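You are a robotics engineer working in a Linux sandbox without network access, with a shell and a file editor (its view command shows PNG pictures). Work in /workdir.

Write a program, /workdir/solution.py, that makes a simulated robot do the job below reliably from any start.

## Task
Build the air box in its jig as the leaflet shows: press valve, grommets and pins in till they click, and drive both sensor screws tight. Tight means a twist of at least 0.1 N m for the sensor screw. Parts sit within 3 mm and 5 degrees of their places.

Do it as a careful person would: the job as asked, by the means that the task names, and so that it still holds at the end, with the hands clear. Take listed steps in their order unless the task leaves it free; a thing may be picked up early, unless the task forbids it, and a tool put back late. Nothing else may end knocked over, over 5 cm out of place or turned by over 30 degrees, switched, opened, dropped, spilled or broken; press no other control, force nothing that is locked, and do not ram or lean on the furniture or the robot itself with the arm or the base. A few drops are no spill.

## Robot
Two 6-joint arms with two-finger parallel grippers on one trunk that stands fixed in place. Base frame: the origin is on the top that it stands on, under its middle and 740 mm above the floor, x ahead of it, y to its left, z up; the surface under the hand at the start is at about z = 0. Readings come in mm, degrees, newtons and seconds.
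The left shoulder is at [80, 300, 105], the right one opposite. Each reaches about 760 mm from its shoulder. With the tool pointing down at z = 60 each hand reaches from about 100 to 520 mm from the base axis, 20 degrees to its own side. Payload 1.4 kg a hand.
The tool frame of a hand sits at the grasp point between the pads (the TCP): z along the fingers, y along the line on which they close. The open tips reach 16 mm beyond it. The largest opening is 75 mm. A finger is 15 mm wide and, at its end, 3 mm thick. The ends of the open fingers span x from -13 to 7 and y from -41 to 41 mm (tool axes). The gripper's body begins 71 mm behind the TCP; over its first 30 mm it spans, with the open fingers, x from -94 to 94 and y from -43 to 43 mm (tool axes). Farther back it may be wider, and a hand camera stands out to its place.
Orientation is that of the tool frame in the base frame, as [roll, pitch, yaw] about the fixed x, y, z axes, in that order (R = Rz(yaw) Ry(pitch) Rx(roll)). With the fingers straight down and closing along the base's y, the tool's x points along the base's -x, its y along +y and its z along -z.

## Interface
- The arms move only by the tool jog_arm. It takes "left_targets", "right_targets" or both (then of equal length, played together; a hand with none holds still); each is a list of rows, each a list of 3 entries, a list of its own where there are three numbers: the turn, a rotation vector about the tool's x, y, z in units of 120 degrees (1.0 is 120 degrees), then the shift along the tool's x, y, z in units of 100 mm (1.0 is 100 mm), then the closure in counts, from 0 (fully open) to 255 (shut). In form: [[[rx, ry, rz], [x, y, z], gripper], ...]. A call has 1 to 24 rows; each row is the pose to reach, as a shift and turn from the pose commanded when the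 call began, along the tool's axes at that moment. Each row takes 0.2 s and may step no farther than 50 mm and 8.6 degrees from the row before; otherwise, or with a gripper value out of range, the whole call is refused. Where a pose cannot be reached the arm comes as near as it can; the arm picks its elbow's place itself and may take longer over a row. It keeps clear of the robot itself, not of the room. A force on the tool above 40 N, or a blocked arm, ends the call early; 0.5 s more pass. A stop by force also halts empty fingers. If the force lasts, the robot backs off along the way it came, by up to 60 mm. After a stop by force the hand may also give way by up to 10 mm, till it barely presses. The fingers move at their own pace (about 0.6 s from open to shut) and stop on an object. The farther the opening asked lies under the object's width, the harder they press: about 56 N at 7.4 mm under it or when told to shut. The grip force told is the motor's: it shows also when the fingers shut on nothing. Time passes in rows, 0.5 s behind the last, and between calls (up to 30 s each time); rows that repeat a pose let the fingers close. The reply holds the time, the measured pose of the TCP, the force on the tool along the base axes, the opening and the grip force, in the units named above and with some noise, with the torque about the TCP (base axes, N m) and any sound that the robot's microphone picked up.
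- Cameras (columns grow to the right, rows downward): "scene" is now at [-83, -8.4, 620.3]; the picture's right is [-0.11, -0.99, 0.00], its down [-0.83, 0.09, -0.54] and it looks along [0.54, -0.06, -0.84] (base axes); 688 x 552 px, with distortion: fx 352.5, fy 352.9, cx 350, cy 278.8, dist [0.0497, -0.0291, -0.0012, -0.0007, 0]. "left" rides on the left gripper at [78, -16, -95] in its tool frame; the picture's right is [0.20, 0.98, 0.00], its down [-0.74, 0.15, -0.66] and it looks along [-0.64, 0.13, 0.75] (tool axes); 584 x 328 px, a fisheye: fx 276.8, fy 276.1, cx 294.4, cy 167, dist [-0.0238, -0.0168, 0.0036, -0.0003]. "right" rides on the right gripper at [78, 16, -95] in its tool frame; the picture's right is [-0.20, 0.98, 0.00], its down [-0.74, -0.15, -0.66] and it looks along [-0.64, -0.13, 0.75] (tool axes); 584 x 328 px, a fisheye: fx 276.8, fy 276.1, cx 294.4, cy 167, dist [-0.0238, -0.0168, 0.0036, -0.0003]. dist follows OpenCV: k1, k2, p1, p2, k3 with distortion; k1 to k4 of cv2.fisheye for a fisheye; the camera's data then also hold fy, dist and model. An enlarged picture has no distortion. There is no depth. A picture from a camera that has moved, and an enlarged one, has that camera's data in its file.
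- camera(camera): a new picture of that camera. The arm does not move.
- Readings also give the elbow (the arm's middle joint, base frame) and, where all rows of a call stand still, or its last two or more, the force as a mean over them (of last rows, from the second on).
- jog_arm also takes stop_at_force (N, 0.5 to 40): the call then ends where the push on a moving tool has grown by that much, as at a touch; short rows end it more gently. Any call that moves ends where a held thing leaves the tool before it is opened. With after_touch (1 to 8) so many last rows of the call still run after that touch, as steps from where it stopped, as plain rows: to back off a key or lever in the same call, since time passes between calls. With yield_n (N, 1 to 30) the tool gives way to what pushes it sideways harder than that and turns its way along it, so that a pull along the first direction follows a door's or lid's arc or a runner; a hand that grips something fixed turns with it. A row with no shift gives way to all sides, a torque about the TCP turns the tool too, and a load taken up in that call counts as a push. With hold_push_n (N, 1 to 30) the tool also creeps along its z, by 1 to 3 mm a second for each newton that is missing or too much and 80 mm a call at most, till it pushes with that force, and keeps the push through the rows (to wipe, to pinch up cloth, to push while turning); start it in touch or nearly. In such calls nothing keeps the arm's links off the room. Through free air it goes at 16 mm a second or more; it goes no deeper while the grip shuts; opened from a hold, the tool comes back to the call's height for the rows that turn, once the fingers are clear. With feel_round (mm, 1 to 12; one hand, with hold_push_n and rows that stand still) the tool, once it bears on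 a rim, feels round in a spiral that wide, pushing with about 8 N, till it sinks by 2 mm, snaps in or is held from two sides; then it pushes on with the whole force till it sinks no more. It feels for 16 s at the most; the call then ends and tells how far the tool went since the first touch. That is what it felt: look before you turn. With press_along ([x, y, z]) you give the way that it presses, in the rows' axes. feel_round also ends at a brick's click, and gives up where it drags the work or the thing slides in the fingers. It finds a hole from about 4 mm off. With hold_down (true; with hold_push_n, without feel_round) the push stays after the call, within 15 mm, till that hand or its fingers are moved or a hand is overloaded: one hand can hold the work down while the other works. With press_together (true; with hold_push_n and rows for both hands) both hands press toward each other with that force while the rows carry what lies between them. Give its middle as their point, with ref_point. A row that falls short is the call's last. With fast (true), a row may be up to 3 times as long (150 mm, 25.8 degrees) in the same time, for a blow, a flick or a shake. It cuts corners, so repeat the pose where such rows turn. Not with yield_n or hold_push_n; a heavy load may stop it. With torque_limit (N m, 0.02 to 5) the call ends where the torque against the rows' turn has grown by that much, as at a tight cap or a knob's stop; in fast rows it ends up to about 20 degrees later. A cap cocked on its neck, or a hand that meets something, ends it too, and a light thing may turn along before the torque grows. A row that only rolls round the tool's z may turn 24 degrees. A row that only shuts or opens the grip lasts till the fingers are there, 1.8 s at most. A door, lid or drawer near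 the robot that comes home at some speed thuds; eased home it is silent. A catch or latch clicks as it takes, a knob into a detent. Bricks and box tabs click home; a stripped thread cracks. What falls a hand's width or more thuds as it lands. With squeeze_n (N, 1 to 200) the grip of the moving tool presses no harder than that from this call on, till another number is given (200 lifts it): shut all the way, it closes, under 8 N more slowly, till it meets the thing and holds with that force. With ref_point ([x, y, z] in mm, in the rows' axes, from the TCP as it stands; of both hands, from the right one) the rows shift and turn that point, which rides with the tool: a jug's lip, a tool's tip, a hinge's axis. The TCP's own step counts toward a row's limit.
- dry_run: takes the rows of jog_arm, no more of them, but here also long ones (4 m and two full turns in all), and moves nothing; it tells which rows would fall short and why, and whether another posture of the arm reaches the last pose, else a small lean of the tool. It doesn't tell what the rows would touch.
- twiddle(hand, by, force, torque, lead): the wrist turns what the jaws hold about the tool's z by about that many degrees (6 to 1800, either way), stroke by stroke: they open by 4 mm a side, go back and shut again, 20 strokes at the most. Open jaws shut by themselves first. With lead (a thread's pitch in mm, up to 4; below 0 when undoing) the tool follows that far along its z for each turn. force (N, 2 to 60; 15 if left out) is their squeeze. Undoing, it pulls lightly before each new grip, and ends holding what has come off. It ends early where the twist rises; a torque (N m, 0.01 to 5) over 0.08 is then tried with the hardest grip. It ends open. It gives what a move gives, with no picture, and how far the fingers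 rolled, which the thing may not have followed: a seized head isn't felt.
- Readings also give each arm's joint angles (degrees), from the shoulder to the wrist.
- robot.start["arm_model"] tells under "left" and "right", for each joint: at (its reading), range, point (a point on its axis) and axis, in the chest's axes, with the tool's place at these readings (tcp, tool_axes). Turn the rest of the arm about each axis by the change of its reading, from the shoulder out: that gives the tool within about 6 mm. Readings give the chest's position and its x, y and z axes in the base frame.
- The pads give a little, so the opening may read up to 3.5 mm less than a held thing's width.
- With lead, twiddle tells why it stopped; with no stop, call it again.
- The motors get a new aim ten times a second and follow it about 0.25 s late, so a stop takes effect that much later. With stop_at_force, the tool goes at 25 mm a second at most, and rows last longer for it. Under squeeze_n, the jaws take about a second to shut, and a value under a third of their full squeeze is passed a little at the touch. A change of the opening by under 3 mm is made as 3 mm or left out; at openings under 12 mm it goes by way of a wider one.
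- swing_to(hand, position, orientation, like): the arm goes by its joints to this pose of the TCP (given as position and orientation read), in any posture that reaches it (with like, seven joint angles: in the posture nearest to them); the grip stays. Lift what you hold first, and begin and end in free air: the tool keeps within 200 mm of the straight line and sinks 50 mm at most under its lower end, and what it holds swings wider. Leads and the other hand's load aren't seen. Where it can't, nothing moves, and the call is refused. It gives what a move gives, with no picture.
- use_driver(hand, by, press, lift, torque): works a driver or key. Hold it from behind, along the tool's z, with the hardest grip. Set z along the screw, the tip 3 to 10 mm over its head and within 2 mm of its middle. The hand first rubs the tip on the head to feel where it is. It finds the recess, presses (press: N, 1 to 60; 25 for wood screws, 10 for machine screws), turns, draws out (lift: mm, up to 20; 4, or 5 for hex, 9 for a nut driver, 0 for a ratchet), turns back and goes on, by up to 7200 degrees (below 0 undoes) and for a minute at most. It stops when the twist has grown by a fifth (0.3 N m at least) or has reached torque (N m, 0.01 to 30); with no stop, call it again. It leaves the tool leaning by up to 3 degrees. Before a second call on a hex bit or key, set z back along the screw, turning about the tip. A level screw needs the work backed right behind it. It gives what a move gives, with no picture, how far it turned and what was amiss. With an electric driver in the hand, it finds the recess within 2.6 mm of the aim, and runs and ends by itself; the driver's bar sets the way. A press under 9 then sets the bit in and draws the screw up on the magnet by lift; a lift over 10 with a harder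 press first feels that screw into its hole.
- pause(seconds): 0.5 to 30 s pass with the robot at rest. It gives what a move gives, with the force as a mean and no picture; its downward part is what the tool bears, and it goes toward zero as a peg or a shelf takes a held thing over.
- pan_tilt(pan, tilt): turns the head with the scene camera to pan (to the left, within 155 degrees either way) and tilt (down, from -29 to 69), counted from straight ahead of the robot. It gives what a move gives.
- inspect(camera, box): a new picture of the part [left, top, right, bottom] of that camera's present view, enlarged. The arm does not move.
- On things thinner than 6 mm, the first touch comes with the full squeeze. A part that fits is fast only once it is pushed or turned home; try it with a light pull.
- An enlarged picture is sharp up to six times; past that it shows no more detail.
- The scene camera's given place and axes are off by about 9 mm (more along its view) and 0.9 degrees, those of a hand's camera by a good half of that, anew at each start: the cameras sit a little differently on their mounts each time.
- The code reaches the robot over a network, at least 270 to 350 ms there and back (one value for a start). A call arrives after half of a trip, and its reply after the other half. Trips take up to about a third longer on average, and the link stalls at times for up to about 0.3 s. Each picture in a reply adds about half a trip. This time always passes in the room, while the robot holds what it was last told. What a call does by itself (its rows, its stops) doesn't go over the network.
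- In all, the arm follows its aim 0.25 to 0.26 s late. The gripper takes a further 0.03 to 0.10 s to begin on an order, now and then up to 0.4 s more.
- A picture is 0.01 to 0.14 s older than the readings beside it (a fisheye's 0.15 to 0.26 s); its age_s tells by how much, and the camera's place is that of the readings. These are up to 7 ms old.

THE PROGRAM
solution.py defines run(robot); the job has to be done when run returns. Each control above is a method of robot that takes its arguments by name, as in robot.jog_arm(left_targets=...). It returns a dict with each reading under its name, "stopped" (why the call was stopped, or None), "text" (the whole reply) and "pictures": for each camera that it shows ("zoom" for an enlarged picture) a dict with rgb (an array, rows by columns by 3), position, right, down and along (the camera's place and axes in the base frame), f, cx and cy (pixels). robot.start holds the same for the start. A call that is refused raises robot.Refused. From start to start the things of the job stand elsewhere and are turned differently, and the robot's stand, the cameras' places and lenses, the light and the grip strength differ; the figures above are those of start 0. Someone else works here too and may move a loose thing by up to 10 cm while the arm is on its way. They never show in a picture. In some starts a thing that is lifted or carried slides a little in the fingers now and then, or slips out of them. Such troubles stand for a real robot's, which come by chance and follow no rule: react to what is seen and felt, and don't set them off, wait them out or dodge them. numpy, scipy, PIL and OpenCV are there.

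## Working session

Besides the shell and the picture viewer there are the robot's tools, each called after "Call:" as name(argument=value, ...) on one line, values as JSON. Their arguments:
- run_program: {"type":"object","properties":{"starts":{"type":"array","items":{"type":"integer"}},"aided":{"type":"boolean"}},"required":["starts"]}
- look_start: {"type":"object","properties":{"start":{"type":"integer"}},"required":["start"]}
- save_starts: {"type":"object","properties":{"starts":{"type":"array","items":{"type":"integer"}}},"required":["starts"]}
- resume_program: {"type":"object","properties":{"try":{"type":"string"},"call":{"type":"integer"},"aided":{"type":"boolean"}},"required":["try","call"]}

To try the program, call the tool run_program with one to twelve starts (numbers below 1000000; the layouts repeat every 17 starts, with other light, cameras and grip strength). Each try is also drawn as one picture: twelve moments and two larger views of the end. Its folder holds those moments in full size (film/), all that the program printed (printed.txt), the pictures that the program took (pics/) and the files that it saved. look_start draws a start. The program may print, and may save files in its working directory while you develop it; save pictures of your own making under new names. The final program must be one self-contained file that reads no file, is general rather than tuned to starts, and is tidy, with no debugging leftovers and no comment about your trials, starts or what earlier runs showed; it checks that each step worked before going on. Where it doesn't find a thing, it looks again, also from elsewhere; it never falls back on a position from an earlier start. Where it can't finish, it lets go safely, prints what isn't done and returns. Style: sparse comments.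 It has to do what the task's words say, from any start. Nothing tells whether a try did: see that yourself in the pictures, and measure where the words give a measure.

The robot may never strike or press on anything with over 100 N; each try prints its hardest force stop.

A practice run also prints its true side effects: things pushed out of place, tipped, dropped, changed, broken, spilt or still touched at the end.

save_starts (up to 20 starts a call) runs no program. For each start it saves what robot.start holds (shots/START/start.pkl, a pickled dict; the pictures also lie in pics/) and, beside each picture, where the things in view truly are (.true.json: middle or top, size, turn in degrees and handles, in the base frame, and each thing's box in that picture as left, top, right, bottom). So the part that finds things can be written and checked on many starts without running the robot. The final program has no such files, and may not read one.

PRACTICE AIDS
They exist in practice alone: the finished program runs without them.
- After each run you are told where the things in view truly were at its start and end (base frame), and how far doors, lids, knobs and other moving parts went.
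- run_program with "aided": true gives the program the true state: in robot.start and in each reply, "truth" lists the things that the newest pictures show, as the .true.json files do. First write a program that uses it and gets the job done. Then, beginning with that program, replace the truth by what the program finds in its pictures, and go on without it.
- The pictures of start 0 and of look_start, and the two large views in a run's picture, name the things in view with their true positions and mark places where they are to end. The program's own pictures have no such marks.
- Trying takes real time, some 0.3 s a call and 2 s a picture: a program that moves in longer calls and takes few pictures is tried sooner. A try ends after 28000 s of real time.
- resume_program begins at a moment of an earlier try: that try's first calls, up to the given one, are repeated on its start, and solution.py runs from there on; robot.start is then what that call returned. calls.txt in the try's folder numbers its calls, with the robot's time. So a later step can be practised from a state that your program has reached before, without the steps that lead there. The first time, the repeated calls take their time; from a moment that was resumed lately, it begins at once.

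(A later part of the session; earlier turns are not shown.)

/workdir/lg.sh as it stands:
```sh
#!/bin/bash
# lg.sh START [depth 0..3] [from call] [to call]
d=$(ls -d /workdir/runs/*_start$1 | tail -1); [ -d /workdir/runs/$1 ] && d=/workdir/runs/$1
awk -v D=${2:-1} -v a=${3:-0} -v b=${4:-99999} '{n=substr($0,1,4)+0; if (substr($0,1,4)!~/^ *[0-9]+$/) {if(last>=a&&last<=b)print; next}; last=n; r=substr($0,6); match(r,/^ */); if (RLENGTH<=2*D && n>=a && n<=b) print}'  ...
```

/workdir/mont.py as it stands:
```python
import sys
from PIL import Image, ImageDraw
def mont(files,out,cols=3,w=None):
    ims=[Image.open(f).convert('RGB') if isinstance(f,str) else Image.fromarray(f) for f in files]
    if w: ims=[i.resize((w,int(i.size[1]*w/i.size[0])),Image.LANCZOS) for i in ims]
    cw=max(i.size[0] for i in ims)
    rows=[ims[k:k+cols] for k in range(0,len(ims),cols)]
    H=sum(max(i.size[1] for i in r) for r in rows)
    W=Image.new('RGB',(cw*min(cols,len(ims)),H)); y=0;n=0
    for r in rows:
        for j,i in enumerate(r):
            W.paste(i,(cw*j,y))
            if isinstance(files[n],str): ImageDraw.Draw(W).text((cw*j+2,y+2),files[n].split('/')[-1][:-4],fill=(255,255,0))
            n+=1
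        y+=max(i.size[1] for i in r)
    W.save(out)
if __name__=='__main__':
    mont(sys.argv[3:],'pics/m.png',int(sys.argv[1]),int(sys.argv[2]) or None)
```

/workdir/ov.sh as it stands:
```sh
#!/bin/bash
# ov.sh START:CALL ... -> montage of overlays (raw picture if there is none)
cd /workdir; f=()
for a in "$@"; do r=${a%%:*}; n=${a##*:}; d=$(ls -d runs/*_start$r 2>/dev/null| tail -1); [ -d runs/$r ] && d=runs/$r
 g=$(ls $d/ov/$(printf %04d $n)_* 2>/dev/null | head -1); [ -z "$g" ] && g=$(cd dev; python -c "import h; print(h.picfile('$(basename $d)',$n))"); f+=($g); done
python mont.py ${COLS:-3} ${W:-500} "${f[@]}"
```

```bash
cd /workdir; for s in 183; do CW=150 ./lg.sh $s 2 | awk '/STEP 14/{p=1} p' | grep -v -E "way_in|END|  at |tap |stir " | sed -E 's/ sup /s/; s/ dyaw.*//' | head -110; done; COLS=4 W=480 ./ov.sh 186:740 186:771 186:826 186:956
```

```text
 705 STEP 14 fit the screw robot 1464s real 1997s cpu 212s mem 311
 709 pick right screw k 42 at [114.0 -628.8 4.6] tilt 78
 714 see screw [-0.6 0.2 0.2 0.2 -0.0 -2.0]s0.67 T-e [-0.2 -0.4 -0.8] tilt 78/78
 722 shut 9.30
 725 grip [-1.3 0.1 -0.9 0.0 0.3 0.0]s0.69 w 9.30 T-e [-0.3 -0.7 -0.9] tilt 77/77
 725 insert screw tilt 0
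 730 grip [0.2 0.1 -0.2 -0.0 0.0 0.0]s0.89 w 9.30 T-e [-1.9 0.6 0.0] tilt 6/2
 733 grip [-0.0 -0.0 -0.0 0.0 -0.6 -0.0]s0.90 w 9.30 T-e [-2.2 0.1 -0.0] tilt 4/1
 733 feel_way 1 ray [-0.1 -0.0 -1.0] lean 35
 738 felt [6.7 1.6 8.3] P 0.00 err [-0.1 0.0 -1.1]
 746 felt [0.0 0.2 2.4] P 0.91 err [-0.1 -0.0 -1.5]
 746 feel_way -> True False
 753 gauge screw False [-0.4 0.5 1.9 0.1 -0.7 7.7]s0.19 T-e [-1.0 -10.8 -1.7] tilt 118/1
 757 gauge screw False [-0.4 0.2 1.8 0.1 -0.7 7.5]s0.20 T-e [-1.0 -10.8 -1.7] tilt 118/1
 757 !! Setback: the screw is not where it was
 757 at persist fit secure gauge
 757 recover
 785 survey MISSING screw
 791 gauge screw False [0.0 0.2 0.1 -0.0 0.1 0.0]s0.05 T-e [-1.3 -10.6 0.1] tilt 118/0
 795 gauge screw False [0.1 0.0 0.0 0.0 0.1 0.0]s0.12 T-e [-1.3 -10.6 0.1] tilt 118/0
 795 recover
 823 survey MISSING screw
 823 sweep right 1940 ['screw']
1108 sweep left 1084 ['screw']
1262 !! Setback: no screw is to be seen
1262 at persist fit candidates
1262 recover
1289 survey MISSING screw
1295 gauge screw False [-0.0 0.2 0.2 0.0 0.1 0.0]s0.04 T-e [-1.0 -10.7 -0.1] tilt 118/0
1299 gauge screw True [7.8 -0.4 -0.3 -0.4 41.0 -0.0]s0.57 T-e [-5.5 -10.3 -1.0] tilt 118/41
1299 pick right screw k 22 at [339.5 -93.7 146.0] tilt 41
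1303 see screw [-3.9 9.9 -0.0 0.2 1.0 0.9]s0.70 T-e [-1.5 -20.1 -1.0] tilt 118/42
1303 pick -> no room for the hand at the screw w 20.70
1303 !! Setback: no way to move the screw
1303 at persist fit clear_away fetch
1303 recover
1332 survey MISSING screw
1338 gauge screw True [11.1 -0.2 -0.2 0.8 43.4 0.4]s0.54 T-e [-8.7 -10.4 -1.1] tilt 118/43
1342 gauge screw True [10.8 -0.9 -0.4 -0.6 42.8 -0.1]s0.56 T-e [-8.4 -9.8 -0.9] tilt 118/43
1342 pick right screw k 18 at [342.4 -94.2 145.9] tilt 43
1346 see screw the screw is not where it was [0.0 0.0 0.0 0.0 0.0 0.0]s0.21 T-e [-8.4 -9.8 -0.9] tilt 118/43
1346 pick -> the screw is not where it was w 20.70
1346 !! Setback: the screw is not where it was
1346 at persist fit clear_away fetch pick see_part
1346 recover
1374 survey 
1374 found screw [316.4 294.0 22.6] T-e [16.6 -339.0 122.4] tilt 0/78
1374 pick left screw k 26 at [316.4 294.0 22.6] tilt 78
1380 see screw the screw is not where it was [0.0 0.0 0.0 0.0 0.0 0.0]s0.29 T-e [16.6 -339.0 122.4] tilt 0/78
1380 pick -> the screw is not where it was w 21.50
1380 !! Setback: the screw is not where it was
1380 at persist fit fetch pick see_part
1380 GAVE UP fit the screw
```

View /workdir/pics/m.png

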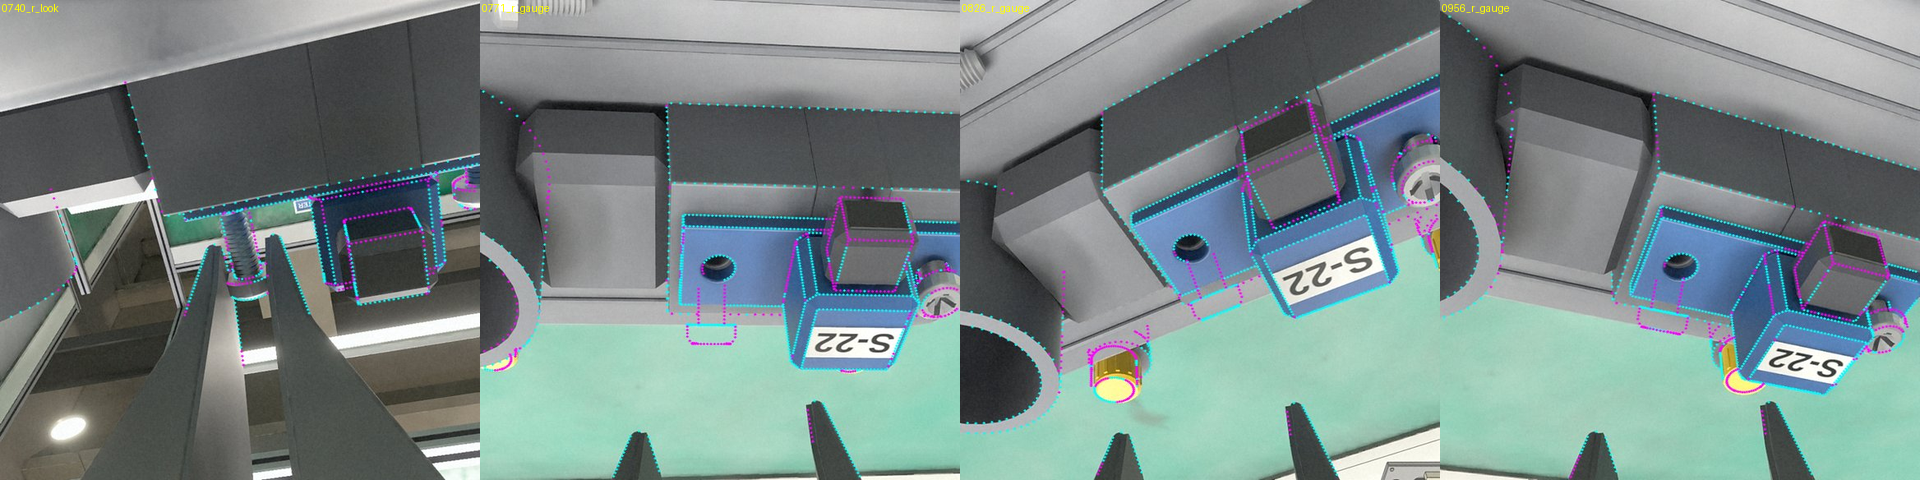

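```bash
cd /workdir; for s in 172 173 175 176 178 179 181 183 185 186; do echo "== $s"; CW=150 ./lg.sh $s 2 | awk '/STEP 13/{p=1} /STEP 15/{p=0} p' | awk '/insert/{q=1} /feel_way ->/{q=0; n=2} q||(n>0&&/gauge/&&n--)||/!!/' | awk '/feel_way [0-9]/{printf "\n%s lean %s rayz %s:", $1,$NF,$(NF-2)} /stir/{z=$5; sub(/\]/,"",z); for(i=1;i<=NF;i++) if($i=="T-e"){t=$(i+3); sub(/\]/,"",t)}; printf " s%s/%.1f", z, z+t} /felt/{printf " P%s |", $7} /gauge/{printf " G %s %s %s %s %s sup%s tilt %s;", $4,$5,$6,$7,$8,$12,$NF} /!!/{printf " !!"}' | cut -c1-330; echo; done
```

```text
== 172

629 lean 40 rayz -1.0]: s9.5/7.7 P0.00 | s-1.5/-2.8 P0.98 | G True [-0.3 0.2 -0.3 0.2 sup0.85 tilt 0/0;
667 lean 51 rayz -0.0]: s6.8/8.0 P0.00 | s-1.5/-0.2 P0.99 | G True [-0.1 -0.0 -0.4 -0.3 sup0.90 tilt 0/0;

== 173

579 lean 35 rayz -1.0]: s6.7/7.8 P0.00 | s-1.5/-0.6 P0.99 | G True [-0.1 0.3 -0.4 -0.1 sup0.70 tilt 0/0;
616 lean 49 rayz -0.1]: s6.7/7.8 P0.00 | s-1.3/-0.4 P0.98 | G True [-0.0 -0.0 -0.5 -0.3 sup0.83 tilt 0/0;

== 175

673 lean 62 rayz -0.9]: s7.6/7.6 P0.00 | s0.8/2.6 s0.9/2.6 P0.22 | s1.0/3.0 s1.1/3.1 P0.35 | s2.0/3.4 s1.7/3.3 P0.59 | s-0.1/1.5 P0.77 | s4.2/5.4 s3.6/5.4 P0.00 | s1.0/1.6 s0.1/1.6 P0.63 | s-0.3/1.4 P0.51 | G True [-0.1 0.2 -0.1 -0.0 sup0.75 tilt 0/0;
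759 lean 76 rayz 0.4]: s6.1/7.6 P0.00 | s2.0/3.7 s-0.2/3.7 P0.81 | s4.7/7.2 P0.00 | s2.2/3.6 s-0.5/3.6 P0.79 | s6.0/7.6 P0.00 | s1.4/3.6 s1.5/4.7 P0.06 | s-0.9/0.6 P0.92 | G True [-0.1 0.1 -0.2 -0.6 sup0.79 tilt 0/1;

== 176

643 lean 40 rayz -1.0]: s9.0/7.6 P0.00 | s-1.6/-2.5 P0.98 | G True [-0.2 0.2 -0.5 0.1 sup0.85 tilt 0/0;
679 lean 79 rayz 0.4]: s7.3/7.4 P0.00 | s1.1/3.0 s0.2/3.0 P0.76 | s-2.3/-1.4 P0.99 | G True [-0.2 -0.0 -0.3 -0.1 sup0.96 tilt 0/1;

== 178

777 lean 45 rayz -1.0]: s9.2/8.2 P0.00 | s5.1/6.0 P0.00 | s2.8/2.6 s2.2/2.6 P0.05 | s-1.7/-1.4 P0.98 | G True [-0.1 0.0 -0.3 0.2 sup0.82 tilt 0/1;
833 lean 57 rayz 0.1]: s5.6/8.2 P0.00 | s-2.1/0.5 P0.99 | G True [-0.2 -0.1 -0.1 0.3 sup0.89 tilt 0/0;

== 179

782 lean 56 rayz 0.0]: s7.4/7.7 P0.00 | s2.3/3.3 s1.9/3.3 P0.09 | s-1.7/-0.6 P0.99 | G True [-0.2 0.2 -0.3 -0.8 sup0.98 tilt 0/1;
834 lean 30 rayz -1.0]: s8.6/7.5 P0.00 | s-1.7/-2.1 P0.99 | G True [-0.2 0.0 -0.3 -0.1 sup0.92 tilt 0/0;

== 181

834 lean 49 rayz -0.1]: s7.2/7.9 P0.00 | s-1.4/-0.6 P0.99 | G True [-0.2 0.1 -0.4 -0.6 sup0.96 tilt 0/1; !!
1017 lean 41 rayz -0.2]: s5.9/7.9 P0.00 | s-2.1/0.1 P0.99 | G True [-0.2 -0.0 -0.1 0.2 sup0.94 tilt 0/0;

== 183

692 lean 50 rayz -0.1]: s6.8/8.2 P0.00 | s-1.7/0.0 P0.99 | G True [-0.0 0.2 -0.3 -0.5 sup0.98 tilt 0/1;
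733 lean 35 rayz -1.0]: s7.6/8.0 P0.00 | s0.6/2.0 s0.7/2.0 P0.91 | G False [-0.4 0.5 1.9 0.1 sup0.19 tilt 118/1; G False [-0.4 0.2 1.8 0.1 sup0.20 tilt 118/1; !! !! !! !! !!

== 185

751 lean 41 rayz -1.0]: s7.7/8.1 P0.00 | s2.8/3.0 s2.3/3.1 P0.12 | s-1.1/-0.8 P0.96 | G True [-0.1 0.2 -0.5 -0.3 sup0.97 tilt 0/0;
802 lean 55 rayz 0.1]: s6.6/8.1 P0.00 | s-1.9/-0.1 P0.99 | G True [-0.2 -0.0 -0.1 -0.1 sup0.94 tilt 0/0;

== 186

691 lean 38 rayz -0.3]: s6.7/8.1 P0.00 | s3.2/4.0 s2.8/4.0 P0.10 | s-0.7/0.3 P0.94 | G True [-0.0 0.1 -0.3 -0.4 sup0.94 tilt 0/1;
740 lean 75 rayz 0.4]: s7.7/8.2 P0.00 | s5.8/7.6 P0.00 | s2.1/3.8 s0.9/3.7 P0.36 | s0.2/2.0 P0.86 | s0.3/1.9 P0.91 | G True [11.0 -0.5 -0.4 0.2 sup0.54 tilt 0/43; G False [10.8 -0.8 -0.3 0.2 sup0.17 tilt 0/43; !! !! !! !! !!
```

```bash
cd /workdir; ls; wc -l src/*.py
```

```text
dev
lg.sh
mk.sh
mont.py
mos
ov.sh
pics
runs
shots
sl.sh
solution.py
src
src_bak11
src_bak12
start0
tr.py
   104 src/a_geom.py
   145 src/b_shape.py
   183 src/c_models.py
   246 src/d_vision.py
   354 src/e_arm.py
   383 src/f_plan.py
   309 src/g_find.py
   606 src/h_hands.py
   307 src/i_job.py
  2637 total
```

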